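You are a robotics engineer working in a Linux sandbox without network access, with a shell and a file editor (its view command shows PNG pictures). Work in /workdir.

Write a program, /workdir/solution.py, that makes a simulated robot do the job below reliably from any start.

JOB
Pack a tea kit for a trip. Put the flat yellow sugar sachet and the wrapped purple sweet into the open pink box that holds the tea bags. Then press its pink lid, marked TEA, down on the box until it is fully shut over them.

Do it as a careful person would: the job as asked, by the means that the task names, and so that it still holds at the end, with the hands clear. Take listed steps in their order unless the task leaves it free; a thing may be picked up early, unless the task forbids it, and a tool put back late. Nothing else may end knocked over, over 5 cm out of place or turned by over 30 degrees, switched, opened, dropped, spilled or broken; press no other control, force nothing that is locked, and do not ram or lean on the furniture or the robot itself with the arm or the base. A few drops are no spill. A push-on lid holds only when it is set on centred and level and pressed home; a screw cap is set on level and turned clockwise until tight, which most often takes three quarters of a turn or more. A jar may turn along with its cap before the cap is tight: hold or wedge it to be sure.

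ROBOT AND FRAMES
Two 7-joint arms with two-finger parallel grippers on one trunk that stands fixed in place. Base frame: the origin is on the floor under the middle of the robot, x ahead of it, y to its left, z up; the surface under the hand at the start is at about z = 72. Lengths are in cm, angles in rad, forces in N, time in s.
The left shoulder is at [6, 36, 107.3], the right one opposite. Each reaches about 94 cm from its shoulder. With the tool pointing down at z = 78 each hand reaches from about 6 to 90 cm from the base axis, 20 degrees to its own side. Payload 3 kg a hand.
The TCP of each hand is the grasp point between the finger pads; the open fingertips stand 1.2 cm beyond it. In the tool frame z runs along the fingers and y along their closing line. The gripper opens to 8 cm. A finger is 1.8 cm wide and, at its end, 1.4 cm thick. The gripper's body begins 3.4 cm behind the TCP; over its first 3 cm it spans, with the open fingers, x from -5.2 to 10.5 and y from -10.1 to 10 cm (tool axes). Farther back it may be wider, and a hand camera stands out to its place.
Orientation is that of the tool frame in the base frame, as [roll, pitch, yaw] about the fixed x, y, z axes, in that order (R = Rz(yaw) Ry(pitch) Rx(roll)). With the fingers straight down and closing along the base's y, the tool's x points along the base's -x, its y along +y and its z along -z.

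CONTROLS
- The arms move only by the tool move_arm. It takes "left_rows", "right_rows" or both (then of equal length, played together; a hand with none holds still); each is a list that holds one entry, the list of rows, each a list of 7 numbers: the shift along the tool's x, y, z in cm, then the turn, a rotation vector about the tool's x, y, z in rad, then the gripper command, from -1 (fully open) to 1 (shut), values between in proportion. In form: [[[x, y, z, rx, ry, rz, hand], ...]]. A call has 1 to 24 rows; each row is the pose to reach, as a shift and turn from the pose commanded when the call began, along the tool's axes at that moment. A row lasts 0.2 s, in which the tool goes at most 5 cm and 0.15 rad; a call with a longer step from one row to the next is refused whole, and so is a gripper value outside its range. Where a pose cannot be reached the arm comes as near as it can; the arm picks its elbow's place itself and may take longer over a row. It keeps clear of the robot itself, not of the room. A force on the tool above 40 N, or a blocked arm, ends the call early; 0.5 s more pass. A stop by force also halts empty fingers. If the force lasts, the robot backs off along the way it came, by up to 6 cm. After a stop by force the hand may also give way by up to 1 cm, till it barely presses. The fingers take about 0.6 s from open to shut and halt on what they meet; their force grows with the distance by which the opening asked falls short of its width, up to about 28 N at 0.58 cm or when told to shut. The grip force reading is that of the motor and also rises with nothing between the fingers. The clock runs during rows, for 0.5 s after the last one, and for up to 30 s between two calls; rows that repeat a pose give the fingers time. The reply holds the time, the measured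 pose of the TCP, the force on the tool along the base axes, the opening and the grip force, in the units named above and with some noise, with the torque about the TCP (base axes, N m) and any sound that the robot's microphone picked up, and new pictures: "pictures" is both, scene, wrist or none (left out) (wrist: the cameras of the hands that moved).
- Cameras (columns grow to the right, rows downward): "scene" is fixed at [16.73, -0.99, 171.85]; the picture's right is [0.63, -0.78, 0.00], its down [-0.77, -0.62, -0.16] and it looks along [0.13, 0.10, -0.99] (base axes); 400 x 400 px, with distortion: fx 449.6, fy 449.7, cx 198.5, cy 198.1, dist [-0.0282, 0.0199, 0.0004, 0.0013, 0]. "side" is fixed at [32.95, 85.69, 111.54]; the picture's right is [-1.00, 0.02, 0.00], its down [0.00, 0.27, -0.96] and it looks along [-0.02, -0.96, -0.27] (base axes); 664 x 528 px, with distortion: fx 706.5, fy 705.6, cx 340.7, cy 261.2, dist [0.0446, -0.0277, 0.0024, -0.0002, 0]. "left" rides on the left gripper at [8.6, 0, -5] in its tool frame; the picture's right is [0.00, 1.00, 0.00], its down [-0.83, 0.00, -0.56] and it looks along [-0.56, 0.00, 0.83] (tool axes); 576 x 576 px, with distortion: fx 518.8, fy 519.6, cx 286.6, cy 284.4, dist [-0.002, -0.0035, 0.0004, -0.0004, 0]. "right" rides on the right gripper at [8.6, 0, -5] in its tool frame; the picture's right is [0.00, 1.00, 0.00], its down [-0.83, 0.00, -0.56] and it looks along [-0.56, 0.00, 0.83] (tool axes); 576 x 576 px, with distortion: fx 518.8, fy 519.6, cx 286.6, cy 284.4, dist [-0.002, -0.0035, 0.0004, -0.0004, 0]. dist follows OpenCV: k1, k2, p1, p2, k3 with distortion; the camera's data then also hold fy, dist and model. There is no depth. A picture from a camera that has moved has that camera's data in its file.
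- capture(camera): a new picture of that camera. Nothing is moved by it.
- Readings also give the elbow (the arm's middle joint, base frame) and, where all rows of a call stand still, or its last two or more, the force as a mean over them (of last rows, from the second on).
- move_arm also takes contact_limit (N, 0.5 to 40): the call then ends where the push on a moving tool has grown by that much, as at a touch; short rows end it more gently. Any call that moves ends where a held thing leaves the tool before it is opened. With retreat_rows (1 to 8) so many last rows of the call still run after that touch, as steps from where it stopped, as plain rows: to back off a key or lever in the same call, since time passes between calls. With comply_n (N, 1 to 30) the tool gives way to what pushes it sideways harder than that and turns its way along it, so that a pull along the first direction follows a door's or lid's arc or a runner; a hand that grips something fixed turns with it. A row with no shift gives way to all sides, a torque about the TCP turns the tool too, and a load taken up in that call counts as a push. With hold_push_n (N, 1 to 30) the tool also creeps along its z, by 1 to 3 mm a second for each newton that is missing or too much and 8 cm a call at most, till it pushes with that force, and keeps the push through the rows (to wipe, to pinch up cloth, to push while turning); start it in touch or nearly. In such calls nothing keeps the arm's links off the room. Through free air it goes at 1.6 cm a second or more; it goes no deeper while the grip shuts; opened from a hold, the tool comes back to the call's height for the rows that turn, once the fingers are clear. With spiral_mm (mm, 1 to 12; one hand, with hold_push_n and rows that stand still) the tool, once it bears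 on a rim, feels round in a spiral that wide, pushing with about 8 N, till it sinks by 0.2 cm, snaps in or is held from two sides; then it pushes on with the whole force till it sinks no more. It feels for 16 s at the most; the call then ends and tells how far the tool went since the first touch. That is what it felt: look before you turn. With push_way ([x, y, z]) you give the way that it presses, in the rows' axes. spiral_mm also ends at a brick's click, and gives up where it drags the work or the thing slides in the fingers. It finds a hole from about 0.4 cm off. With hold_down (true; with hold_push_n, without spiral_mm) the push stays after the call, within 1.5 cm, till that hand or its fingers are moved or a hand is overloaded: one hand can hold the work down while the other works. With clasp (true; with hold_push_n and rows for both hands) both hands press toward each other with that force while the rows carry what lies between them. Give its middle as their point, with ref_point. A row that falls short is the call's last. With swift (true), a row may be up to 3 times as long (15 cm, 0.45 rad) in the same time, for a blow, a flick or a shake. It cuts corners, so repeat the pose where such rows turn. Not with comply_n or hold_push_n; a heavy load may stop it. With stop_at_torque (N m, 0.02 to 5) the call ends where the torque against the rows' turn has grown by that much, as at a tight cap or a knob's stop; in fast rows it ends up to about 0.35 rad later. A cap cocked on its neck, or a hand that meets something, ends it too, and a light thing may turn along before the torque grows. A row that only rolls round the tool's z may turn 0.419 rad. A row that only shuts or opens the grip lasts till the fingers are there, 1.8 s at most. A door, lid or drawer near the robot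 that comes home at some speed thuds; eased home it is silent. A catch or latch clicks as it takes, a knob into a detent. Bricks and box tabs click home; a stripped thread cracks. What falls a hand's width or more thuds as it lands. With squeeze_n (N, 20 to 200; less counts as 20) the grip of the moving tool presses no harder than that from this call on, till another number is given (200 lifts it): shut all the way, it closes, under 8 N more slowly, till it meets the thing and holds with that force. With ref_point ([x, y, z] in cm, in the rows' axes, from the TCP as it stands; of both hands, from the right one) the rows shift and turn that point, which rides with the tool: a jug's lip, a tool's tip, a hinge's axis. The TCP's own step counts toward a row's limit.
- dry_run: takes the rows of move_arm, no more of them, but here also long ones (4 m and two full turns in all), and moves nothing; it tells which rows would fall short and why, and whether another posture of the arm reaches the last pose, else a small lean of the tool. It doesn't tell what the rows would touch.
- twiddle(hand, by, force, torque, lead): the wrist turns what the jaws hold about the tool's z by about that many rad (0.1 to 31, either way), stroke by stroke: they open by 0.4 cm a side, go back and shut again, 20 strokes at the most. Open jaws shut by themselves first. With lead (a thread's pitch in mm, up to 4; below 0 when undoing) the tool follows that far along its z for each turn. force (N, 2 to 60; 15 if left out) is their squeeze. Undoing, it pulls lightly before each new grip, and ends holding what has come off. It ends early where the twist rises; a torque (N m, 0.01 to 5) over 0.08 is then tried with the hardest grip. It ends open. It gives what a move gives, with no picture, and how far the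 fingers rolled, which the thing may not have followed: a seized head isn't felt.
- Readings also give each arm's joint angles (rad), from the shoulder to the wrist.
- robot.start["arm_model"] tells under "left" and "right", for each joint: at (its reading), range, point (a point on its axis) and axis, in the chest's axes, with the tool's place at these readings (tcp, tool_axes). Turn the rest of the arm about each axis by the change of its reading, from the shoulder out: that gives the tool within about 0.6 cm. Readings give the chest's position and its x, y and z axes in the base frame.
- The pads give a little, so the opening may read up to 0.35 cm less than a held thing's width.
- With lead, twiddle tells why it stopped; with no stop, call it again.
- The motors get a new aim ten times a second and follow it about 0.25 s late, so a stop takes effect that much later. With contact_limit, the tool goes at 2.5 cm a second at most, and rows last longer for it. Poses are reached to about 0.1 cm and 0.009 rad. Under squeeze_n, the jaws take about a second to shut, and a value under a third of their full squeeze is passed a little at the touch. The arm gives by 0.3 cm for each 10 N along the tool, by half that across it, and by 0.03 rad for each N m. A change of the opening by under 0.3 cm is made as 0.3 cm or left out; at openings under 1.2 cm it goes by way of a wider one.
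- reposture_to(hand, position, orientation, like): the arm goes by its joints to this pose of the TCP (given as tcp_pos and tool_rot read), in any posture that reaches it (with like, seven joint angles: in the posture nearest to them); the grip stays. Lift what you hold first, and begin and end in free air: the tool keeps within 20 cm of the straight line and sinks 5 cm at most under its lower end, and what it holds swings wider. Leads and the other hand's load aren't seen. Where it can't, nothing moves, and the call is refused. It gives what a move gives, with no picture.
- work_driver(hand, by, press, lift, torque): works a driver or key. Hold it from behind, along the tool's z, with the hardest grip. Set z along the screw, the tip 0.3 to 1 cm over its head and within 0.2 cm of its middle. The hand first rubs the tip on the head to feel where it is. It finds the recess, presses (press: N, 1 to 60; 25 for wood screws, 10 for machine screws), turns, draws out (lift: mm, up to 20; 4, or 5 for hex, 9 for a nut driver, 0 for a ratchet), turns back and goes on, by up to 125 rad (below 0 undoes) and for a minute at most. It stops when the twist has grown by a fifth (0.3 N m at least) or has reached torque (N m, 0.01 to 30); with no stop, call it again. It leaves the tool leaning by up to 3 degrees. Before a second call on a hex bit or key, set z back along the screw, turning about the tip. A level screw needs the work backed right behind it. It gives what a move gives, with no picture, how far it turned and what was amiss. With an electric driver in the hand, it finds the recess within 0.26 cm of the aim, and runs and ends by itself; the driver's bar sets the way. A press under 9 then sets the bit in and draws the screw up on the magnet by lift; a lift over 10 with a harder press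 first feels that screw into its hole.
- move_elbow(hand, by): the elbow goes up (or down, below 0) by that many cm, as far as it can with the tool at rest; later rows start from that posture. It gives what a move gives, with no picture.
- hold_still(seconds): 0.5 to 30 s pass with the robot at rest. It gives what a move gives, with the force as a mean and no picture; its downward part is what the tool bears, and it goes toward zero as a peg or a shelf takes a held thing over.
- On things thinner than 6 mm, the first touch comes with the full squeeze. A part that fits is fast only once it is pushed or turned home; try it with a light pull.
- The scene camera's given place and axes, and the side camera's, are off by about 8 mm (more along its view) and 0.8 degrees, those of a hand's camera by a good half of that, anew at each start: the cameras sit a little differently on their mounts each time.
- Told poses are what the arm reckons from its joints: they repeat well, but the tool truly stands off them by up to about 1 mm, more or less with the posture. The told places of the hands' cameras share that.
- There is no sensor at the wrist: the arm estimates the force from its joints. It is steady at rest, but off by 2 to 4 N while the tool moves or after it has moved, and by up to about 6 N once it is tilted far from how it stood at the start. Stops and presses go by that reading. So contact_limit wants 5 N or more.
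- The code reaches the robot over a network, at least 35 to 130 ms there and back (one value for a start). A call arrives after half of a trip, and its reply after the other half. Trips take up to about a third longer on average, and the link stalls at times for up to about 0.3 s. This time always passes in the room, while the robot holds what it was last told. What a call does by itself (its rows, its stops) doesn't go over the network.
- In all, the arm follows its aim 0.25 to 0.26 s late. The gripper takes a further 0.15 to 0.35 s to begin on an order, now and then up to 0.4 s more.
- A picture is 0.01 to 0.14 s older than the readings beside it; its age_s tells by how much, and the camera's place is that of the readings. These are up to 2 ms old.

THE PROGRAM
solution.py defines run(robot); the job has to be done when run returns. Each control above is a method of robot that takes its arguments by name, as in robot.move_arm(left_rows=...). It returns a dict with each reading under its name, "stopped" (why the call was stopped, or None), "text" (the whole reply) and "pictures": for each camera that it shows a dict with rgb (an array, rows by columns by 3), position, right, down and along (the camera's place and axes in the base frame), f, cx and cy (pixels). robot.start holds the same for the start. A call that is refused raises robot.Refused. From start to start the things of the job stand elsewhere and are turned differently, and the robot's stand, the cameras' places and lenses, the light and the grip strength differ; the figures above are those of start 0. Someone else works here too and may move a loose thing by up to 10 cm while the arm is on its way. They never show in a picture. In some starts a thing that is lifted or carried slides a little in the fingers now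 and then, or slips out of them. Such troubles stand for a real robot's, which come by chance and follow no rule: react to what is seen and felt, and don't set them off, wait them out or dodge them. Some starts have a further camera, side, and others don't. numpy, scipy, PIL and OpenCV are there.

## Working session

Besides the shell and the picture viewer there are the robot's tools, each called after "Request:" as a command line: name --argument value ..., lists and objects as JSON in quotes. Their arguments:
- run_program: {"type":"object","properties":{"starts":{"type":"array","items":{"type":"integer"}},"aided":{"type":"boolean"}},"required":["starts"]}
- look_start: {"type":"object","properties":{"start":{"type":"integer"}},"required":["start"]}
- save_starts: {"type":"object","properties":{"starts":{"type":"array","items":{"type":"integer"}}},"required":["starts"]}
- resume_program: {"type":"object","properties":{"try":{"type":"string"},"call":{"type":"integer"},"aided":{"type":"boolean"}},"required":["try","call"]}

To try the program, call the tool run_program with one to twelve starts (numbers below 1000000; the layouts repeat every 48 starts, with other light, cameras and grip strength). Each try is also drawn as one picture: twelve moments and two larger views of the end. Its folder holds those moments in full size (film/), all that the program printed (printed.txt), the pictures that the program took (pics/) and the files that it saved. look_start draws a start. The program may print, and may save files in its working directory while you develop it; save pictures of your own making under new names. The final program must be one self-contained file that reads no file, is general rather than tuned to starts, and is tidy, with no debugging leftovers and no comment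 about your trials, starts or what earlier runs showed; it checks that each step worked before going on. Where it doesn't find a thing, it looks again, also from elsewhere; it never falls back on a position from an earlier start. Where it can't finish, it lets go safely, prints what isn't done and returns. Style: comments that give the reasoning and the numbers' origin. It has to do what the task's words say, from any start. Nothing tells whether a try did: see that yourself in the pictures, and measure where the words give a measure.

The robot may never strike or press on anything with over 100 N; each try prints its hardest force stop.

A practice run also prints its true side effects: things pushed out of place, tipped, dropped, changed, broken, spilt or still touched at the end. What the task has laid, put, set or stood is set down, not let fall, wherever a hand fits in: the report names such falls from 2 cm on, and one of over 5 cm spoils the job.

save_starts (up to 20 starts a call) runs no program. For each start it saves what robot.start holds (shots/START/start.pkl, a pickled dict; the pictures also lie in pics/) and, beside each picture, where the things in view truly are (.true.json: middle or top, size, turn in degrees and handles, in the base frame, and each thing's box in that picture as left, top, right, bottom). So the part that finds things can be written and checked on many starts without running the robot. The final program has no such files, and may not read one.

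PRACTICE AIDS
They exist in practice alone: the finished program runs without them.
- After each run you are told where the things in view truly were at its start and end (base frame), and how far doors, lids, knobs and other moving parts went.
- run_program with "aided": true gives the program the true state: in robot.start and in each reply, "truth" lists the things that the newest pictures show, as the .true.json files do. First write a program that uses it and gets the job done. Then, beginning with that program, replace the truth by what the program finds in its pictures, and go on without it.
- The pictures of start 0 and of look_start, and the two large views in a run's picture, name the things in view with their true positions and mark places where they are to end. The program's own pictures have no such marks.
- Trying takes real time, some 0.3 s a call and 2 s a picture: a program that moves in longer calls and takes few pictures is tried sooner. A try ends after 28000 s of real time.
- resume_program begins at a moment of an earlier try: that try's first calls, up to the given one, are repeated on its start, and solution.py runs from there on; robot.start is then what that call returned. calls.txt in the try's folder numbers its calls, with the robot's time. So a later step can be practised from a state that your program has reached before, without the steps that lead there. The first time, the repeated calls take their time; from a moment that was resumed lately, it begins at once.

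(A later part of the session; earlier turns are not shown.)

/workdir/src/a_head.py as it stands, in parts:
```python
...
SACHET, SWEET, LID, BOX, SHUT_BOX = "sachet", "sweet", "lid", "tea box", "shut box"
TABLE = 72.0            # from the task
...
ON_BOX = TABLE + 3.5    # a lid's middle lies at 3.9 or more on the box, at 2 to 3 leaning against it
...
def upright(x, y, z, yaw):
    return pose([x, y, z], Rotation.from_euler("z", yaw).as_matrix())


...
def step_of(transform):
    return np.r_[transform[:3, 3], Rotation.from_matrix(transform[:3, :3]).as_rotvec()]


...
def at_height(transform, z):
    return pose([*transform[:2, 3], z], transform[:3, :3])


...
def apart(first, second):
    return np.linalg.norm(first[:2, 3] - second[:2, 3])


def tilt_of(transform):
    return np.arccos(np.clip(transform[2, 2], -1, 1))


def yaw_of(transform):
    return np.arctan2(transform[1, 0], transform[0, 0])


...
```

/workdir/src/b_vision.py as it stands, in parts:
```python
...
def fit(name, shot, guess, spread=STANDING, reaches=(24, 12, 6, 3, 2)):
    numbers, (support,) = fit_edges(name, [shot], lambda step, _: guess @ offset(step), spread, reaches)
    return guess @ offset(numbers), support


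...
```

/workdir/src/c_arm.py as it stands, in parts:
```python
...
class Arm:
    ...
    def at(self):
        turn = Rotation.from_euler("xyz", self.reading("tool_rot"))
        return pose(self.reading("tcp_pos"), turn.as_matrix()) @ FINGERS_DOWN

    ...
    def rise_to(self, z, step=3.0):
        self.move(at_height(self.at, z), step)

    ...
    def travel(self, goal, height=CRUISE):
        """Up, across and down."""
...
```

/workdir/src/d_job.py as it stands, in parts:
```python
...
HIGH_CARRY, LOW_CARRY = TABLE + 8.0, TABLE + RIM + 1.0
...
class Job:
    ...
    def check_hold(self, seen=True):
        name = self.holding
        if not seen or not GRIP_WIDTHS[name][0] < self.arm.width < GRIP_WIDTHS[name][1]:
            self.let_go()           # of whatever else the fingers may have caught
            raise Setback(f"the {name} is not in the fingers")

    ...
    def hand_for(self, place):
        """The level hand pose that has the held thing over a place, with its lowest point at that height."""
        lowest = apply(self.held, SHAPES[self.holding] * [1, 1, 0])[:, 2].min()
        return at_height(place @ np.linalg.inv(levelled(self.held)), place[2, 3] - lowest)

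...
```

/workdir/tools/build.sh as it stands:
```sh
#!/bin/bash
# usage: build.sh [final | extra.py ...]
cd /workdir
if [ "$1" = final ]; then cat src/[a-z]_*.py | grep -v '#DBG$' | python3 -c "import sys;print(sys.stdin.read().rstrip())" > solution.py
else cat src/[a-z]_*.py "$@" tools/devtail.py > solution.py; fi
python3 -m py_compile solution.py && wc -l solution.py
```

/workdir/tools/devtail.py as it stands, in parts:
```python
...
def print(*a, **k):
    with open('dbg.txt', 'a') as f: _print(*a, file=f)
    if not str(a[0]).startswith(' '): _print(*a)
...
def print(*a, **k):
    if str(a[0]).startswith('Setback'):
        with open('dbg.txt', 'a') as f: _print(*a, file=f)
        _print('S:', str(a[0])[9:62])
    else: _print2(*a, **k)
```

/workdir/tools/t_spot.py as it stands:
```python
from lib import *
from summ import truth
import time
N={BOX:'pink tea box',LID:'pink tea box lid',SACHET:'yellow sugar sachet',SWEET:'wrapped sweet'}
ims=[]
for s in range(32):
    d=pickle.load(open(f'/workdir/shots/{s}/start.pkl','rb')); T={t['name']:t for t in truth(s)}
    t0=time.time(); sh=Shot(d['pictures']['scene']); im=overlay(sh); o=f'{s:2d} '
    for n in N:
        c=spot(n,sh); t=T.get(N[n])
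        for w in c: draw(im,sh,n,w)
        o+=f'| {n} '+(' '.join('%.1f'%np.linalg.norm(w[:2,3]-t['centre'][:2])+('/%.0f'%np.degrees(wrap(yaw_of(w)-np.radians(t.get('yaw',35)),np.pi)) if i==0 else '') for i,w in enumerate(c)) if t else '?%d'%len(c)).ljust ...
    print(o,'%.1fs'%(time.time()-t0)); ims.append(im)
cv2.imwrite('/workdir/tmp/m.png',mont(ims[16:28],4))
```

```bash
cd /workdir; cat src/d_job.py
```

```text
# ----------------------------------------------------------------------- job

LOOKOUT = TABLE + 23.0          # the hand camera sees 13 cm to each side from here
HOVER = TABLE + 10.0            # fingertips 1.8 over the cups
# The underside of a carried thing passes 1 cm over the cups, or over the box if no cup is near its way.
HIGH_CARRY, LOW_CARRY = TABLE + 8.0, TABLE + RIM + 1.0
TRIES = 12

# The fingertips' height over the table. Low gives the pads most of a thing's
# side; high lets the hand's body, 4.6 above them, pass over the shut sugar box.
LOW_TIPS, HIGH_TIPS = 0.18, 0.55
SACHET_PINCH = 1.3              # holds the soft, 1.7 wide sachet with under 2 N; more would crush it
# What the pads read with a thing between them. The sweet is 1.1 thick, 1.85 wide and 3.6 long.
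GRIP_WIDTHS = {SACHET: (0.7, 2.2), SWEET: (0.7, 4.0), LID: (6.95, 7.75)}

# Grasps as a shift along the thing and a turn against it. Up to 0.9 rad the
# closing fingers turn a small thing into line. The others are a last resort.
GRASPS = {
    SACHET: [(0, turn) for turn in (0, -0.3, 0.3)] + [(shift, 0) for shift in (-2.0, 2.0, -3.5, 3.5)],
    SWEET: [(0, turn) for turn in (0, -0.25, 0.25, -0.5, 0.5, -0.9, 0.9, -1.25, 1.25, np.pi / 2)],
    LID: [(shift, 0) for shift in (0, -1.5, 1.5, -2.8, 2.8)],
}

# Where things go, in the box's frame. The sachet only fits along a diagonal;
# the sweet goes on the tea bags beside it, with the fingers clear of the walls.
# The tea bags reach up to 2.8 and the sachet on them to 3.5.
IN_BOX = {SACHET: upright(0, 0, 2.9, np.radians(30)), SWEET: upright(-1.45, 0.85, 3.4, np.radians(62))}


class NotFound(Setback):
    """A search of the whole table was in vain."""


def opening_for(name, turn):
    """Wide enough to pass a thing that lies askew, with 0.4 to spare on each side."""
    if name == LID:
        return WIDE_OPEN
    return 2.0 * abs(np.cos(turn)) + 3.6 * abs(np.sin(turn)) + 0.8


class Job:
    def __init__(self, robot):
        self.robot = robot
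        self.arms = [Arm(robot, "left"), Arm(robot, "right")]
        self.arm = None             # the one at work; the other is parked
        self.places = {}            # where each thing was last seen
        self.first_seen = {}        # (x, y) at which each thing was first found
        self.holding = None         # the name of the thing in the hand
        self.held = None            # its pose in the hand's frame
        self.around = None          # the surroundings from which it was taken
        self.failed = []            # hand poses that met something or missed
        self.contents = set()       # what has been seen in the box; None if that may have changed
        self.box_views = []         # the pictures in which it was seen

    def use(self, arm):
        for other in self.arms:
            if other is not arm:
                other.park()
        self.arm = arm

    def arm_for(self, where):
        """The arm that reaches this place and the box with most ease, else the one nearer its own."""
        box = self.places.get(BOX, where)

        def merit(arm):
            there = arm.room(where[:2, 3])
            both = min(there, arm.room(box[:2, 3]))
            staying = (arm is self.arm) * (6.0 if apart(where, box) < 12.0 else 2.0)
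            return min(both, 6.0) + staying if both > 0 else there - 100.0
        return self.arm if self.holding else max(self.arms, key=merit)

    def off_table(self, spots):
        """How far spots lie outside the area that is known to be table.

        Its edge does not show against the dark floor, but it must reach round the things that stood on it.
        """
        known = np.array(list(self.first_seen.values()))
        return np.maximum(np.maximum(known.min(0) - spots, spots - known.max(0) - [8.0, 0.0]), 0).max(-1)

    # ------------------------------------------------------------ looking

    def look(self):
        """A hand camera picture. A held thing is checked anew in each, as it may slide or slip out."""
        shot, hand, name = self.arm.look(), self.arm.at, self.holding
        if name is None:
            return shot
        held = self.held
        if name == LID:
            where, support = fit(LID, shot, hand @ held, IN_HAND, (40, 20, 8, 3, 2))
            held = np.linalg.inv(hand) @ where if support > 0.3 else held
            print("   held lid", step_of(np.linalg.inv(hand) @ where).round(3), round(support, 2), self.arm.width)  #DBG
        elif name == SACHET:
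            held = held_sachet(shot, hand, -held[2, 3])
        self.check_hold(held is not None)
        self.held = held
        shot.hidden = ndimage.binary_dilation(shot.region(apply(hand @ held, SHAPES[name])), iterations=10)
        return shot

    def check_hold(self, seen=True):
        name = self.holding
        if not seen or not GRIP_WIDTHS[name][0] < self.arm.width < GRIP_WIDTHS[name][1]:
            self.let_go()           # of whatever else the fingers may have caught
            raise Setback(f"the {name} is not in the fingers")

    def guesses(self, name):
        """Places worth a close look: the last known, the scene camera's, then a hand camera's sweep."""
        if name in self.places:
            yield self.places[name]
        if self.holding:            # stay over the table; nobody moves a thing by more than 10 cm
            yield from (self.places[name] @ upright(x, y, 0, 0) for x, y in ((0, 8), (0, -8), (8, 0), (-8, 0)))
            return
        self.use(None)
        scene = Shot(self.robot.capture(camera="scene")["pictures"]["scene"])
        for other in {SACHET, SWEET, LID} - {name} - set(self.places):
            for where in spot(other, scene)[:1]:
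                self.places[other] = where
        yield from spot(name, scene)[:3]
        if name != BOX:             # the scene camera misses what lies on or against the box
            yield from (self.places[BOX] @ upright(0, y, 0, 0) for y in (5, -5))
        for arm in self.arms:
            for distance, heading in ((36, 0.2), (40, 0.7), (45, 1.1), (62, 0.7), (60, 0.25)):
                self.use(arm)
                arm.travel(arm.from_polar(distance, -heading * arm.sign, TABLE + 32.0, arm.sign * np.pi / 4))
                yield from spot(name, arm.look())[:2]

    def find(self, name, arm=None):
        """Returns a picture from over the thing, in which it has been recognised and measured."""
        for where in self.guesses(name):
            for _ in range(3):
                self.use(arm or self.arm_for(where))
                self.arm.travel(self.arm.above(where, LOOKOUT, 5.0))
                shot = self.look()
                guess, where = where, measure(name, shot, where)
                if where is None and name == LID:       # fallen on or against the box, it is known by its label
                    labels = spot_marks(LID, shot, TABLE + 3.0)
                    where = nearest([label for label in labels if apart(label, self.places[BOX]) < 11.0], guess)
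                print("  look", name, self.arm.side, guess[:2, 3].round(2), None if where is None else (where[:3, 3].round(2), np.degrees(yaw_of(where)).round(1)))  #DBG
                if where is None:
                    break
                if apart(where, guess) < 3.5:           # else it may be cut off by the picture's border
                    self.places[name] = where
                    self.first_seen.setdefault(name, where[:2, 3])
                    return shot
        raise NotFound(f"the {name} is nowhere to be seen")

    def calibrate(self, arm):
        """Find the hand camera's mounting error from views of the box all round the wrist's range."""
        # An arm that only hands something over may not reach the box; the lid serves as well.
        name = LID if arm.room(self.places[BOX][:2, 3]) < -3.0 else BOX
        self.find(name, arm)
        target, shots = self.places[name], []
        distance, heading = arm.polar(target)[:2]
        for twist, z, shift in ((-1.3, 14, (3, -3)), (-0.4, 10, (0, 0)), (0.5, 20, (5, 1)), (1.4, 11, (1, 2))):
            view = arm.from_polar(distance, heading, TABLE + z, twist) @ upright(*shift, 0, 0)
            arm.travel(arm.within_ring(view), HOVER)
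            shots.append(arm.look())

        def placing(numbers, shot):
            shift = shot.camera @ np.linalg.inv(shot.camera @ offset(numbers[3:]))
            return shift @ target @ upright(numbers[0], numbers[1], 0, numbers[2])

        # The task gives about 0.5 cm and 0.01 rad for the mounting error.
        numbers, support = fit_edges(name, shots, placing, [2, 2, 0.3] + [0.5] * 3 + [0.01] * 3,
                                     (45, 30, 15, 6, 3, 2))
        print("  calib", arm.side, numbers.round(3), np.round(support, 2))  #DBG
        if min(support) < 0.5:
            raise Setback(f"the views of the {name} do not agree")
        arm.mount, arm.calibrated = arm.mount @ offset(numbers[3:]), True
        print('  mount', arm.side, step_of(arm.mount).round(5).tolist())  #DBG
        self.places[name] = target @ upright(numbers[0], numbers[1], 0, numbers[2])

    def views_round(self, name):
        """Pictures of a thing from four sides, by the calibrated camera of the arm that is to handle it."""
        shots = [self.find(name)]
        arm = self.arm_for(self.places[name])
        if arm is not self.arm or not arm.calibrated:
            if not arm.calibrated:
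                self.calibrate(arm)
            shots = [self.find(name, arm)]
        first = arm.polar(arm.at)[3]
        for twist in sorted(wrap(first + np.pi / 2 * np.arange(1, 4)), key=lambda twist: -twist * np.sign(first)):
            view = arm.from_polar(*arm.polar(self.places[name])[:2], LOOKOUT, np.clip(twist, -2.5, 2.5))
            arm.travel(arm.within_ring(view @ upright(3.0, 0, 0, 0)))
            shots.append(arm.look())
        return shots

    def survey(self, name):
        """Find how a thing lies, which after a slip need not be flat on the table, and what is round it."""
        shots = self.views_round(name)
        guess = self.places[name]
        flat = [measure(LID, shot, guess) for shot in shots] if name == LID else []
        where = nearest([where for where in flat if where is not None], guess)
        if where is None:
            where = locate(name, shots, guess)
        print("  survey", name, None if where is None else (where[:3, 3].round(2), np.degrees(yaw_of(where)).round(1)), sum(w is not None for w in flat))  #DBG
        if where is None:
            raise Setback(f"the views of the {name} do not agree")
        if name == LID and where[2, 3] > ON_BOX and apart(where, self.places[BOX]) > 6.0:
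            raise NotFound("the lid in view belongs to another box")
        self.places[name] = where if where[2, 3] > TABLE + 0.7 else at_height(where, TABLE)
        self.around = Surroundings(name, self.places[name], self.places[BOX], shots, self.box_views)

    def look_again(self, name):
        """Measure a thing on the table from where the hand is; someone may have moved it."""
        before = self.places[name]
        where = measure(name, self.look(), before, 0.5)
        print("  again", name, None if where is None else step_of(np.linalg.inv(before) @ where)[[0, 1, 5]].round(3))  #DBG
        if where is not None:
            self.places[name] = where
        if where is None or apart(where, before) > 1.0 or abs(wrap(yaw_of(where) - yaw_of(before))) > 0.3:
            raise Setback(f"the {name} is no longer where it was")
        return where

    def check_box(self):
        """Measure the box in a picture that also shows the held thing, so their errors cancel."""
        shot, before = self.look(), self.places[BOX]
        where, support = fit(BOX, shot, before)
        print("   box", step_of(np.linalg.inv(before) @ where).round(3), round(support, 2))  #DBG
        if support < 0.5:
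            raise Setback("the box is no longer where it was")
        self.places[BOX] = upright(*where[:2, 3], TABLE, yaw_of(where))

    def is_packed(self, name):
        if self.contents is None:
            self.box_views = self.views_round(BOX)
            self.contents = {thing for thing in IN_BOX if lies_inside(thing, self.box_views, self.places[BOX])}
        return name in self.contents

    # ------------------------------------------------------------ picking

    def drawbacks(self, hand):
        """What speaks against a hand pose, in cm of clearance: a twisted wrist, or failures there."""
        twist = abs(self.arm.polar(hand)[3])
        failures = sum(abs(step_of(np.linalg.inv(hand) @ old)[[0, 1, 5]] / [1, 1, 0.15]).max() < 1
                       for old in self.failed)
        return 0.02 * twist + 10.0 * (twist > 2.6) + 0.3 * failures

    def choose_grasp(self, name):
        """The plainest grasp with room for the hand: its merit, its pose in the thing's frame, its opening."""
        where, options = self.places[name], []
        above_all = ON_BOX if name == LID else TABLE + 2.5       # on or in the box, the fingers feel their way
        for (shift, turn), flip in product(GRASPS[name], (0, np.pi)):
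            grasp, opening = upright(shift, 0, 0, turn + flip), opening_for(name, turn)
            gap = self.around.clearance(where @ grasp, opening) if where[2, 3] < above_all else np.inf
            merit = min(gap, 0.4) - 0.05 * abs(shift) - 0.25 * abs(turn) - self.drawbacks(where @ grasp)
            options.append((merit, grasp, opening))
        return max(options, key=lambda option: option[0])

    def choose_push(self, name):
        """The push along one of a thing's axes that best frees it: the hand's first and last pose, or None."""
        around, where, options = self.around, self.places[name], []
        half = SHAPES[name][:, :2].max(0)
        for quarter, side, twist, length in product(range(4), (0, -0.7, 0.7), np.pi / 2 * np.arange(4), (3, 5, 7, 9, 11)):
            way, rear = where @ upright(0, 0, 0, quarter * np.pi / 2), half[quarter % 2]
            path = [way @ upright(x - rear, side, 0, twist) for x in np.linspace(-2.3, length - 1.2, 4)]
            gap = min(*(around.clearance(hand, 0.0) for hand in path),
                      around.gap(around.to_any, way, 0, length + rear, 0, 0))
            end = way @ upright(length, 0, 0, -quarter * np.pi / 2)
            freed = around.room_for(name, end)          # the fingers need 3
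            merit = (5 * (min(gap, 0.4) - self.drawbacks(path[0])) + 4 * min(freed, 0.5) + min(freed, 3.2)
                     - 0.15 * length - abs(side) - 3 * self.off_table(end[:2, 3]))
            if gap > -0.1:
                options.append((merit, path[0], path[-1]))
        print("  push", len(options), *[(round(o[0], 2), o[1][:2, 3].round(1), o[2][:2, 3].round(1)) for o in sorted(options, key=lambda o: -o[0])[:1]])  #DBG
        return max(options, key=lambda option: option[0])[1:] if options else None

    def push_free(self, name, first, last):
        arm = self.arm
        # A leaning lid is met just under its middle.
        z = FINGERTIP + max(self.places[name][2, 3] - 0.3, TABLE + (LOW_TIPS if name == SACHET else HIGH_TIPS))
        self.failed.append(first)
        arm.opening = 0.0
        arm.travel(at_height(first, HOVER), HOVER)
        arm.move(at_height(first, z), 0.2, contact_limit=TOUCH)
        arm.move(at_height(last, z), 0.3, contact_limit=TOUCH)
        arm.move(at_height(last @ offset(step_of(np.linalg.inv(last) @ first) * 0.1), z + 0.3))
        arm.rise_to(HOVER, 1.0)
        self.places[name] = pose(self.places[name][:3, 3] + 0.8 * (last - first)[:3, 3], self.places[name][:3, :3])

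    def pick(self, name):
        self.survey(name)
        arm, base = self.arm, self.places[name][2, 3]
        merit, grasp, opening = self.choose_grasp(name)
        print("  grasp", step_of(grasp)[[0, 5]].round(2), round(merit, 2))  #DBG
        leaning = name == LID and TABLE < base < ON_BOX
        push = self.choose_push(name) if merit < (0.15 if leaning else -0.4) else None
        if push:
            self.push_free(name, *push)
            raise Setback(f"the {name} had to be pushed free first")

        arm.opening = opening
        arm.travel(at_height(self.places[name] @ grasp, HOVER), HOVER)
        if base == TABLE:
            arm.move(at_height(self.look_again(name) @ grasp, TABLE + 6.3), 1.0, contact_limit=TOUCH)
            arm.settle(at_height(self.look_again(name) @ grasp, TABLE + 6.3), 0.1)
        hand = self.places[name] @ grasp
        self.failed.append(hand)            # until it has proved good
        arm.move(at_height(hand, base + 3.0 + 1.5 * leaning), 0.4, contact_limit=TOUCH)
        arm.settle(at_height(hand, base + 3.0 + 1.5 * leaning), 0.06 if name == LID else 0.1)
        if base == TABLE:
            overhangs = name == SWEET and self.around.body_gap(self.around.to_any, hand) < 0.4
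            z = TABLE + FINGERTIP + (HIGH_TIPS if overhangs else LOW_TIPS)
            if arm.feel(z, 0.2) and arm.at[2, 3] > z + 0.3:
                raise Setback(f"something is in the way beside the {name}")
        elif arm.feel(base + FINGERTIP - (1.0 if leaning else 0.3), 0.05):      # what it lies on may stop the fingers
            arm.rise_to(arm.at[2, 3] + 0.1)
        arm.grip(SACHET_PINCH if name == SACHET else 0.0, squeeze_n=20)
        print("  grip", arm.width, arm.reading("gripper_force"), arm.at[:3, 3].round(2))  #DBG
        self.holding, self.held = name, upright(-grasp[0, 3] * grasp[0, 0], 0, base - arm.at[2, 3], 0)
        self.check_hold()
        arm.rise_to(arm.at[2, 3] + 1.0, 0.5)
        self.look()
        self.failed.pop()

    def hand_for(self, place):
        """The level hand pose that has the held thing over a place, with its lowest point at that height."""
        lowest = apply(self.held, SHAPES[self.holding] * [1, 1, 0])[:, 2].min()
        return at_height(place @ np.linalg.inv(levelled(self.held)), place[2, 3] - lowest)

    def carry_to(self, place):
        """Carry the held thing to over a place; returns that place, turned the way the wrist prefers."""
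        arm, around = self.arm, self.around
        if abs(arm.polar(self.hand_for(place))[3]) > np.pi / 2:
            place = place @ upright(0, 0, 0, np.pi)
        goal = self.hand_for(at_height(place, LOW_CARRY))
        # The lid and the fingers on it reach 5.7 from its middle.
        gap = min(around.gap(around.to_tall, hand @ self.held, 0, 0, 0, 0) for hand in arm.swing(goal, 0))
        print("  carry", round(gap, 1))  #DBG
        if gap < 6.7:
            goal = self.hand_for(at_height(place, HIGH_CARRY))
        arm.travel(goal, goal[2, 3])
        return place

    def let_go(self):
        arm, name = self.arm, self.holding
        self.places[name] = upright(*(arm.at @ self.held)[:2, 3], TABLE, yaw_of(arm.at))
        self.holding = None
        if name in IN_BOX and apart(self.places[name], self.places[BOX]) < 12.0:
            self.contents = None
        arm.grip(min(arm.width + 0.7, WIDE_OPEN))
        arm.rise_to(max(arm.at[2, 3] + 2.0, TABLE + 7.0), 1.0)

    def free_place(self):
        """A place near the held thing's last, where any grasp has room and one arm reaches it and the box."""
        arm, around, origin = self.arm, self.around, self.places[self.holding]
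        spots, box = around.spots, self.places[BOX][:2, 3]
        onward = np.max([np.minimum(other.room(spots), other.room(box) + 3.0) for other in self.arms], 0)
        # The hand's body reaches 10.5 from its middle, the lid with the fingers 7.
        margin = np.min([around.to_tall - 10.5, around.to_any - 7.0, arm.room(spots), onward], 0)
        merit = (np.minimum(margin, 2.5) - 0.02 * np.linalg.norm(spots - origin[:2, 3], axis=-1)
                 - 10 * self.off_table(spots))
        for spot in spots[::4, ::4].reshape(-1, 2)[np.argsort(-merit[::4, ::4], None)[:1000]]:
            place = upright(*spot, TABLE, yaw_of(origin))
            if min(around.room_for(self.holding, place), around.clearance(self.hand_for(place), arm.width + 0.7)) > 0.3:
                print("  aside", spot.round(1), merit.max().round(2))  #DBG
                return place
        return at_height(origin, TABLE)

    def lay_aside(self):
        arm = self.arm
        place = self.carry_to(self.free_place())
        self.look()
        if not arm.feel(self.hand_for(place)[2, 3] + 1.0, 0.3):
            arm.feel(self.hand_for(place)[2, 3] + 0.05, 0.05)
        self.let_go()

    def fetch(self, name):
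        """End up holding a thing squarely, in a hand that reaches the box."""
        if self.holding:
            self.find(BOX)
        else:
            self.pick(name)
        # What was taken off a slope may hang askew; so does a sweet that is held by its ends.
        base = self.places[name][2, 3]
        askew = {SACHET: base > TABLE, SWEET: self.arm.width > 2.2,
                 LID: TABLE < base < ON_BOX or tilt_of(self.held) > 0.1}[name]
        if askew or abs(self.held[0, 3]) > 1.2 or self.arm.room(self.places[BOX][:2, 3]) < 0:
            self.lay_aside()
            raise Setback(f"the {name} had to be moved to a better place first")

    # ------------------------------------------------------------ packing

    def line_up(self, place, heights, within):
        """Bring the held thing over a place in the box's frame, measuring again at each height."""
        arm = self.arm
        place = np.linalg.inv(self.places[BOX]) @ self.carry_to(self.places[BOX] @ place)
        for height in heights:
            self.check_box()
            goal = at_height(self.places[BOX] @ place, TABLE + height) @ np.linalg.inv(self.held)
            arm.move(goal, 1.0, contact_limit=TOUCH)
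        arm.settle(goal, within)
        return place

    def pack(self, name):
        if self.is_packed(name):
            return
        self.fetch(name)
        arm = self.arm
        self.line_up(IN_BOX[name], (RIM + 1.0, RIM + 1.0), 0.06)
        z = TABLE + IN_BOX[name][2, 3] - self.held[2, 3]
        if arm.feel(z, 0.25) and arm.at[2, 3] > z + 0.7:
            raise Setback(f"the {name} caught on the box")
        print("  down", arm.at[:3, 3].round(2), arm.reading("ft_force"))  #DBG
        self.check_box()
        self.let_go()
        if not self.is_packed(name):
            raise Setback(f"the {name} does not lie inside the box")

    def shut(self):
        self.fetch(LID)
        arm = self.arm
        place = self.line_up(np.eye(4), (RIM + 0.5, RIM + 0.3), 0.04)
        for _ in range(3):
            self.check_box()
            # Seen from this side, a lid that sits true seems 0.045 short of the box's middle.
            aim = at_height(self.places[BOX] @ place, TABLE + RIM + 0.3) @ upright(-0.045, 0, 0, 0)
            error = step_of(np.linalg.inv(arm.at @ self.held) @ aim)
            print("  aim", error.round(3))  #DBG
            arm.settle(aim @ np.linalg.inv(self.held))
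            if abs(error * [1, 1, 0, 3, 3, 4]).max() < 0.07:
                break
        home = TABLE + SHUT_HEIGHT - LID_HEIGHT
        arm.snapped = False
        touched = arm.feel(home - self.held[2, 3] - 0.3, 0.05)
        self.check_box()
        lid = arm.at @ self.held
        print("  seat", touched, lid[:3, 3].round(2), tilt_of(lid).round(3), step_of(np.linalg.inv(lid) @ self.places[BOX] @ place)[[0, 1, 5]].round(3))  #DBG
        # The skirt slides on freely to 0.2 above home; riding on the rim it stays 0.45 higher.
        if not arm.snapped and (not touched or lid[2, 3] > home + 0.4 or tilt_of(lid) > 0.025):
            arm.rise_to(arm.at[2, 3] + 1.0, 0.2)
            raise Setback("the lid did not slide over the rim")
        arm.feel(arm.at[2, 3] - 1.0, 0.05, 18.0)
        print("  press", (arm.at @ self.held)[:3, 3].round(2), arm.snapped)  #DBG
        self.let_go()
        arm.travel(arm.above(self.places[BOX], TABLE + 15.0))
        _, support = fit(SHUT_BOX, arm.look(), self.places[BOX])
        print("  shut", round(support, 2))  #DBG
        if not arm.snapped or support < 0.6:
            self.press_lid()

    def press_lid(self):
        """Press on the lid's middle with the shut fingers, and feel how high it then stands."""
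        arm, top = self.arm, TABLE + SHUT_HEIGHT + FINGERTIP
        arm.grip(0.0)
        arm.travel(at_height(nearest([self.places[BOX]], arm.at), HOVER), HOVER)
        arm.move(at_height(arm.at, top + 1.0), 0.3, contact_limit=TOUCH)
        touched = arm.feel(top - 1.2, 0.05, 25.0)
        height = arm.at[2, 3]
        print("  fingertips", touched, round(height - top, 3), arm.snapped)  #DBG
        arm.rise_to(HOVER, 1.0)
        if not arm.snapped and not (touched and abs(height - top) < 0.15):
            raise Setback("the lid is not fully shut")

    # ------------------------------------------------------------ the whole

    def insist(self, step, *arguments):
        """Repeat a step after each setback; tells whether it worked in the end."""
        searches = 0
        for _ in range(TRIES):
            try:
                step(*arguments)
                return True
            except (Setback, self.robot.Refused) as why:
                print(f"Setback: {why}.")
                searches += isinstance(why, NotFound)
            self.withdraw()
            if searches == 2:
                break
        return False

    def withdraw(self):
        """Note on the spot whether a held thing is still there, then go straight up."""
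        if self.holding:
            with suppress(Setback, self.robot.Refused):
                self.look()
        if self.arm and self.arm.at[2, 3] < HOVER:
            with suppress(Setback, self.robot.Refused):
                self.arm.rise_to(HOVER, 1.0)

    def finish(self):
        if self.holding:
            self.insist(self.lay_aside)
        self.insist(self.use, None)


def run(robot):
    job = Job(robot)
    if not job.insist(job.find, BOX):
        print("Not done: the open tea box was not found, so nothing is packed.")
    elif not job.insist(job.pack, SACHET):
        print("Not done: the sachet and the sweet are not packed and the box is not shut.")
    elif not job.insist(job.pack, SWEET):
        print("Not done: the sweet is not packed and the box is not shut.")
    elif not job.insist(job.pack, SACHET):          # does nothing unless the sweet has dislodged it
        print("Not done: the sachet has come out again and the box is not shut.")
    elif not job.insist(job.shut):
        print("Not done: the sachet and the sweet are packed, but the box is not shut.")
    else:
        print("Done: the sachet and the sweet are in the tea box and its lid is shut.")
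    job.finish()
```

```bash
cd /workdir; ls runs | tr '\n' ' '; echo; cat tools/devtail.py tools/xhead.py tools/xp.py tools/x4.py; cat tools/endst.py tools/moved.py tools/show.py tools/calls.py
```

```text
003_start1 004_start11 005_start11 006_start11 007_start11 008_start4 009_start4 010_start0 010_start1 010_start2 010_start3 010_start5 010_start6 010_start7 010_start8 011_start4 012_start1 012_start10 012_start15 012_start18 012_start20 012_start8 013_start20 014_start20 015_start1 015_start20 015_start22 016_start20 017_start1 017_start15 017_start20 017_start8 018_start0 018_start2 018_start3 018_start4 019_start0 019_start2 019_start3 019_start4 


# ---- development logging (never part of the final file)
import pickle as _pk, time as _tm, traceback as _tb
class _Log:
    def __init__(s, robot):
        s._r = robot; s.start = robot.start; s.Refused = robot.Refused; s.log = [('start', {}, robot.start)]
    def __getattr__(s, n):
        f = getattr(s._r, n)
        def call(**k):
            r = f(**k)
            st = [x.name for x in _tb.extract_stack()[:-1] if 'solution' in x.filename or x.filename.startswith('<')]
            s.log.append(('/'.join(st[2:]), {a: b for a, b in k.items()}, r))
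            return r
        return call
np.set_printoptions(suppress=True, linewidth=200, legacy="1.25")
_run = run
def run(robot):
    g = _Log(robot)
    try:
        _run(g)
    finally:
        _pk.dump(g.log, open('log.pkl', 'wb'))
_print = print
def print(*a, **k):
    with open('dbg.txt', 'a') as f: _print(*a, file=f)
    if not str(a[0]).startswith(' '): _print(*a)
_print2 = print
def print(*a, **k):
    if str(a[0]).startswith('Setback'):
        with open('dbg.txt', 'a') as f: _print(*a, file=f)
        _print('S:', str(a[0])[9:62])
    else: _print2(*a, **k)

NAMES={SACHET:'yellow sugar sachet',SWEET:'wrapped sweet',LID:'pink tea box lid',BOX:'pink tea box'}
def true(r,n):
    x=[t for t in r['truth'] if t['name']==NAMES[n] and 'centre' in t][0]
    if 'corners' in x:
        c=np.array(x['corners']);e=[np.linalg.norm(c[i]-c[(i+1)%4]) for i in range(2)]
        i=int(np.argmax(e)); v=c[i]-c[i+1]+c[(i+3)%4]-c[(i+2)%4]; yaw=np.arctan2(v[1],v[0])
    else: yaw=np.radians(x['yaw'])
    return upright(*x['centre'],yaw),x
def tell(r,n):
    T,x=true(r,n); return f"{n} {x['centre']} yaw {np.degrees(yaw_of(T)):.0f} tilt {x.get('tilt')} {x.get('foot_top_z',x.get('top_z'))}"
NAME,COUNT,RADII,SEED=LID,5,(2.0,8.0),0

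def run(robot):
    job=Job(robot); job.find(BOX); job.find(SACHET); job.find(SWEET); job.contents=None; job.is_packed(SACHET)
    rng=np.random.default_rng(int(abs(robot.start['left_tcp_pos'][0]*100))+SEED)
    for k in range(COUNT):
        n0=len(robot.log)
        if k and NAME!=LID and job.is_packed(NAME): print('packed')
        if not job.insist(job.fetch,NAME): print('FAILED',tell(job.arm.reply,NAME)); break
        print(k,'held after',len(robot.log)-n0,'calls; box',np.round(job.places[BOX][:2,3],1))
        a=job.arm; box=job.places[BOX]
        r=rng.uniform(*RADII); 
        while True:
            t=rng.uniform(-np.pi,np.pi); xy=box[:2,3]+r*np.array([np.cos(t),np.sin(t)])
            if np.cos(t)>-0.2 and a.room(xy)>0: break
        yaw=yaw_of(box)+(rng.normal(0,0.1+0.06*r))+(0.52 if NAME==SACHET else 0)
        try:
            job.carry_to(upright(*xy,TABLE,yaw)); w=a.opening; z=a.at[2,3]
            a.grip(min(a.width+1,8)); a.grip(w)
        except Setback as e: print('slip',e)
        job.withdraw(); a.travel(a.above(upright(*xy,72,yaw),95)); a.look(); T,x=true(a.reply,NAME); rel=np.linalg.inv(box)@T
        print('DROP',k,'r %.1f z %.1f'%(r,z),tell(a.reply,NAME),'rel',rel[:2,3].round(1),round(np.degrees(wrap(yaw_of(rel),np.pi))),'call',len(robot.log))
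        if (x.get('tilt') or 0)>80 and NAME==LID: break
    job.finish()
from lib import *
for d in sorted(glob.glob(f'/workdir/runs/{sys.argv[1]}*')):
    L=log(d[14:]); last={}
    for t,r in L:
        for x in r.get('truth',[]):
            if 'centre' in x: last[x['name']]=x
    b=last['pink tea box']; B=upright(*b['centre'][:2],72,np.radians(b['yaw']))
    print(d[14:],*[f"{n.split()[-1]} {apply(np.linalg.inv(B),np.array(last[n]['centre'])).round(1)} t{last[n].get('tilt')} top {last[n].get('foot_top_z',[0,last[n].get('top_z')])[1]}" for n in ('yellow sugar sachet','wrapped sweet','pink tea box lid')],sep=' | ')
from lib import *
for d in sorted(glob.glob(f'/workdir/runs/{sys.argv[1]}*')):
    print(d[14:]); prev={}; lid=None
    for i,(t,k,r) in enumerate(pickle.load(open(d+'/log.pkl','rb'))):
        T={x['name']:x for x in r.get('truth',[]) if 'centre' in x}
        for n,x in T.items():
            if n in('pink tea box lid','tea bag','yellow sugar sachet','wrapped sweet','gold-banded cup','teaspoon','lid') : continue
            p=np.r_[x['centre'],x.get('yaw',0)/10]
            if n in prev and np.linalg.norm(p-prev[n])>0.45:
                h='left' if 'left_rows' in k else 'right'
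                l=T.get('pink tea box lid',{})
                print(' ',i,'/'.join(t.split('/')[-4:]),r.get(h+'_tcp_pos'),r.get(h+'_grip_width'),n,prev[n].round(1),'->',p.round(1),'| lid',lid and (lid.get('centre'),lid.get('yaw'),lid.get('tilt')),'->',l.get('centre'),l.get('tilt'))
            prev[n]=p
        lid=T.get('pink tea box lid',lid)
from lib import *
run=sys.argv[1]; a=int(sys.argv[2]) if len(sys.argv)>2 else 0; b=int(sys.argv[3]) if len(sys.argv)>3 else None
w=int(sys.argv[4]) if len(sys.argv)>4 else 300
ims=[];labs=[]
for i,(t,r) in enumerate(log(run)):
    if i<max(a,1) or (b and i>b): continue
    for c,p in (r.get('pictures') or {}).items():
        ims.append(cv2.resize(p['rgb'][...,::-1],(w,w),interpolation=cv2.INTER_AREA)); labs.append(f"{i} {t.split('/')[-3] if t.count('/')>1 else t} {c[0]} {r[c+'_tcp_pos'][2] if c in('left','right') else ''}")
cv2.imwrite('/workdir/tmp/a.png',mont(ims,max(1,1800//w),None,labs))
from lib import *
run=sorted(glob.glob(f'/workdir/runs/{sys.argv[1]}*'))[0]; a=int(sys.argv[2]) if len(sys.argv)>2 else 1; b=int(sys.argv[3]) if len(sys.argv)>3 else 9999
for i,(t,k,r) in enumerate(pickle.load(open(run+'/log.pkl','rb'))):
    if not a<=i<=b or 'time' not in r: continue
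    h='left' if 'left_rows' in k else 'right'
    extra=[l for l in r['text'].split('\n') if l.startswith('heard')]
    print(i,'/'.join(t.split('/')[-4:]),h[0],r['time'],r[h+'_tcp_pos'],r[h+'_ft_force'],r[h+'_grip_width'],r[h+'_gripper_force'],(r['stopped'] or '')[:150],*extra)
    if len(sys.argv)>4:
        for x in r.get('truth',[]):
            if 'centre' in x and x['name'] in('yellow sugar sachet','wrapped sweet','pink tea box','pink tea box lid'): print('       ',x['name'],x['centre'],x.get('yaw'),x.get('tilt'),x.get('foot_top_z'),x.get('top_z',''))
```

```bash
cd /workdir; cp -r src tmp/src_v3; python3 - <<'EOF'
import re
p='src/d_job.py'; s=open(p).read()
def rep(a,b):
    global s
    assert s.count(a)==1,(s.count(a),a)
    s=s.replace(a,b)
rep('''        self.around = None          # the surroundings from which it was taken
''','''        self.off_slope = False      # whether it was taken off a slope, and so may hang askew
        self.around = None          # the surroundings from which it was taken
''')
rep('''        self.places[name] = where if where[2, 3] > TABLE + 0.7 else at_height(where, TABLE)
''','''        self.places[name] = where if where[2, 3] > TABLE + 0.7 else at_height(where, TABLE)
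        if apart(where, self.places[BOX]) < NEAR_BOX:           # a fall or a push may have shifted that
            box, support = max((fit(BOX, shot, self.places[BOX]) for shot in shots), key=lambda result: result[1])
            print("  box beside", step_of(np.linalg.inv(self.places[BOX]) @ box).round(2), round(support, 2))  #DBG
            if support > 0.5:
                self.places[BOX] = upright(*box[:2, 3], TABLE, yaw_of(box))
''')
rep('''TRIES = 12
''','''NEAR_BOX = 12.0                 # within this of its middle, the lid or the sachet may touch the box
TRIES = 12
''')
rep("(6.0 if apart(where, box) < 12.0 else 2.0)","(6.0 if apart(where, box) < NEAR_BOX else 2.0)")
rep("apart(self.places[name], self.places[BOX]) < 12.0:","apart(self.places[name], self.places[BOX]) < NEAR_BOX:")
rep("if apart(label, self.places[BOX]) < 11.0], guess)","if apart(label, self.places[BOX]) < NEAR_BOX], guess)")
rep('''        self.check_hold()
        arm.rise_to(arm.at[2, 3] + 1.0, 0.5)
''','''        self.off_slope = leaning or (name == SACHET and base > TABLE)
        self.check_hold()
        arm.rise_to(arm.at[2, 3] + 1.0, 0.5)
''')
rep('''        if gap < 6.7:
            goal = self.hand_for(at_height(place, HIGH_CARRY))
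        arm.travel(goal, goal[2, 3])
''','''        # Hanging askew by 0.5 rad, an end of the lid or the sachet is 2.5 lower than its middle.
        height = (HIGH_CARRY if gap < 6.7 else LOW_CARRY) + 2.5 * self.off_slope
        goal = self.hand_for(at_height(place, height))
        arm.travel(goal, goal[2, 3])
''')
rep('''        # What was taken off a slope may hang askew; so does a sweet that is held by its ends.
        base = self.places[name][2, 3]
        askew = {SACHET: base > TABLE, SWEET: self.arm.width > 2.2,
                 LID: TABLE < base < ON_BOX or tilt_of(self.held) > 0.1}[name]
''','''        by_its_ends = name == SWEET and self.arm.width > 2.2
        askew = self.off_slope or by_its_ends or tilt_of(self.held) > 0.1
''')
open(p,'w').write(s)
EOF
tools/build.sh /dev/null; python3 tools/t_spot.py 2>&1 | tail -15
```

```text
1190 solution.py
17 | tea box 1.6/1 32.0    | lid 42.2/30 41.8  | sachet 1.5/-1        | sweet 1.4/-1         0.3s
18 | tea box 1.7/4 33.2    | lid 1.8/0         | sachet 2.0/-0        | sweet 1.8/-1         0.3s
19 | tea box 0.7/-1 16.5   | lid 41.2/-60      | sachet 0.6/-0        | sweet 0.6/-1         0.3s
20 | tea box 0.7/2 39.0    | lid 0.6/0         | sachet 1.1/0         | sweet 0.9/-0         0.3s
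21 | tea box 0.6/-1        | lid 0.8/0 42.0 40.8| sachet 0.9/0         | sweet 1.0/2          0.4s
22 | tea box 1.9/0         | lid 2.0/0 42.7 41.4 42.9| sachet 2.3/0         | sweet 2.0/-2         0.4s
23 | tea box 0.8/3         | lid 1.1/0 42.8 42.1 41.3| sachet 0.5/-1        | sweet 0.5/0          0.5s
24 | tea box 1.0/6 34.9    | lid 1.0/0 42.5 40.7| sachet 1.3/0         | sweet 1.4/-1         0.4s
25 | tea box 2.2/3         | lid 2.2/0         | sachet 2.4/0         | sweet 2.0/-0         0.2s
26 | tea box 0.8/2         | lid 41.7/-60      | sachet 0.4/1         | sweet 0.3/-0         0.3s
27 | tea box 1.7/-1 34.2   | lid 1.8/0 43.7 44.0 42.9| sachet 1.9/-0        | sweet 2.0/-2         0.5s
28 | tea box 0.9/2         | lid 0.9/0         | sachet 0.8/7         | sweet 0.9/3          0.2s
29 | tea box 1.2/1         | lid 1.4/0 40.1    | sachet 1.0/-0        | sweet 1.0/-2         0.3s
30 | tea box 0.8/2         | lid 43.4/30 43.8 0.7 42.4| sachet 1.1/-1        | sweet 1.0/-1         0.5s
31 | tea box 0.4/-3        | lid 0.4/0 41.9    | sachet 0.5/0         | sweet 0.4/0          0.3s
```

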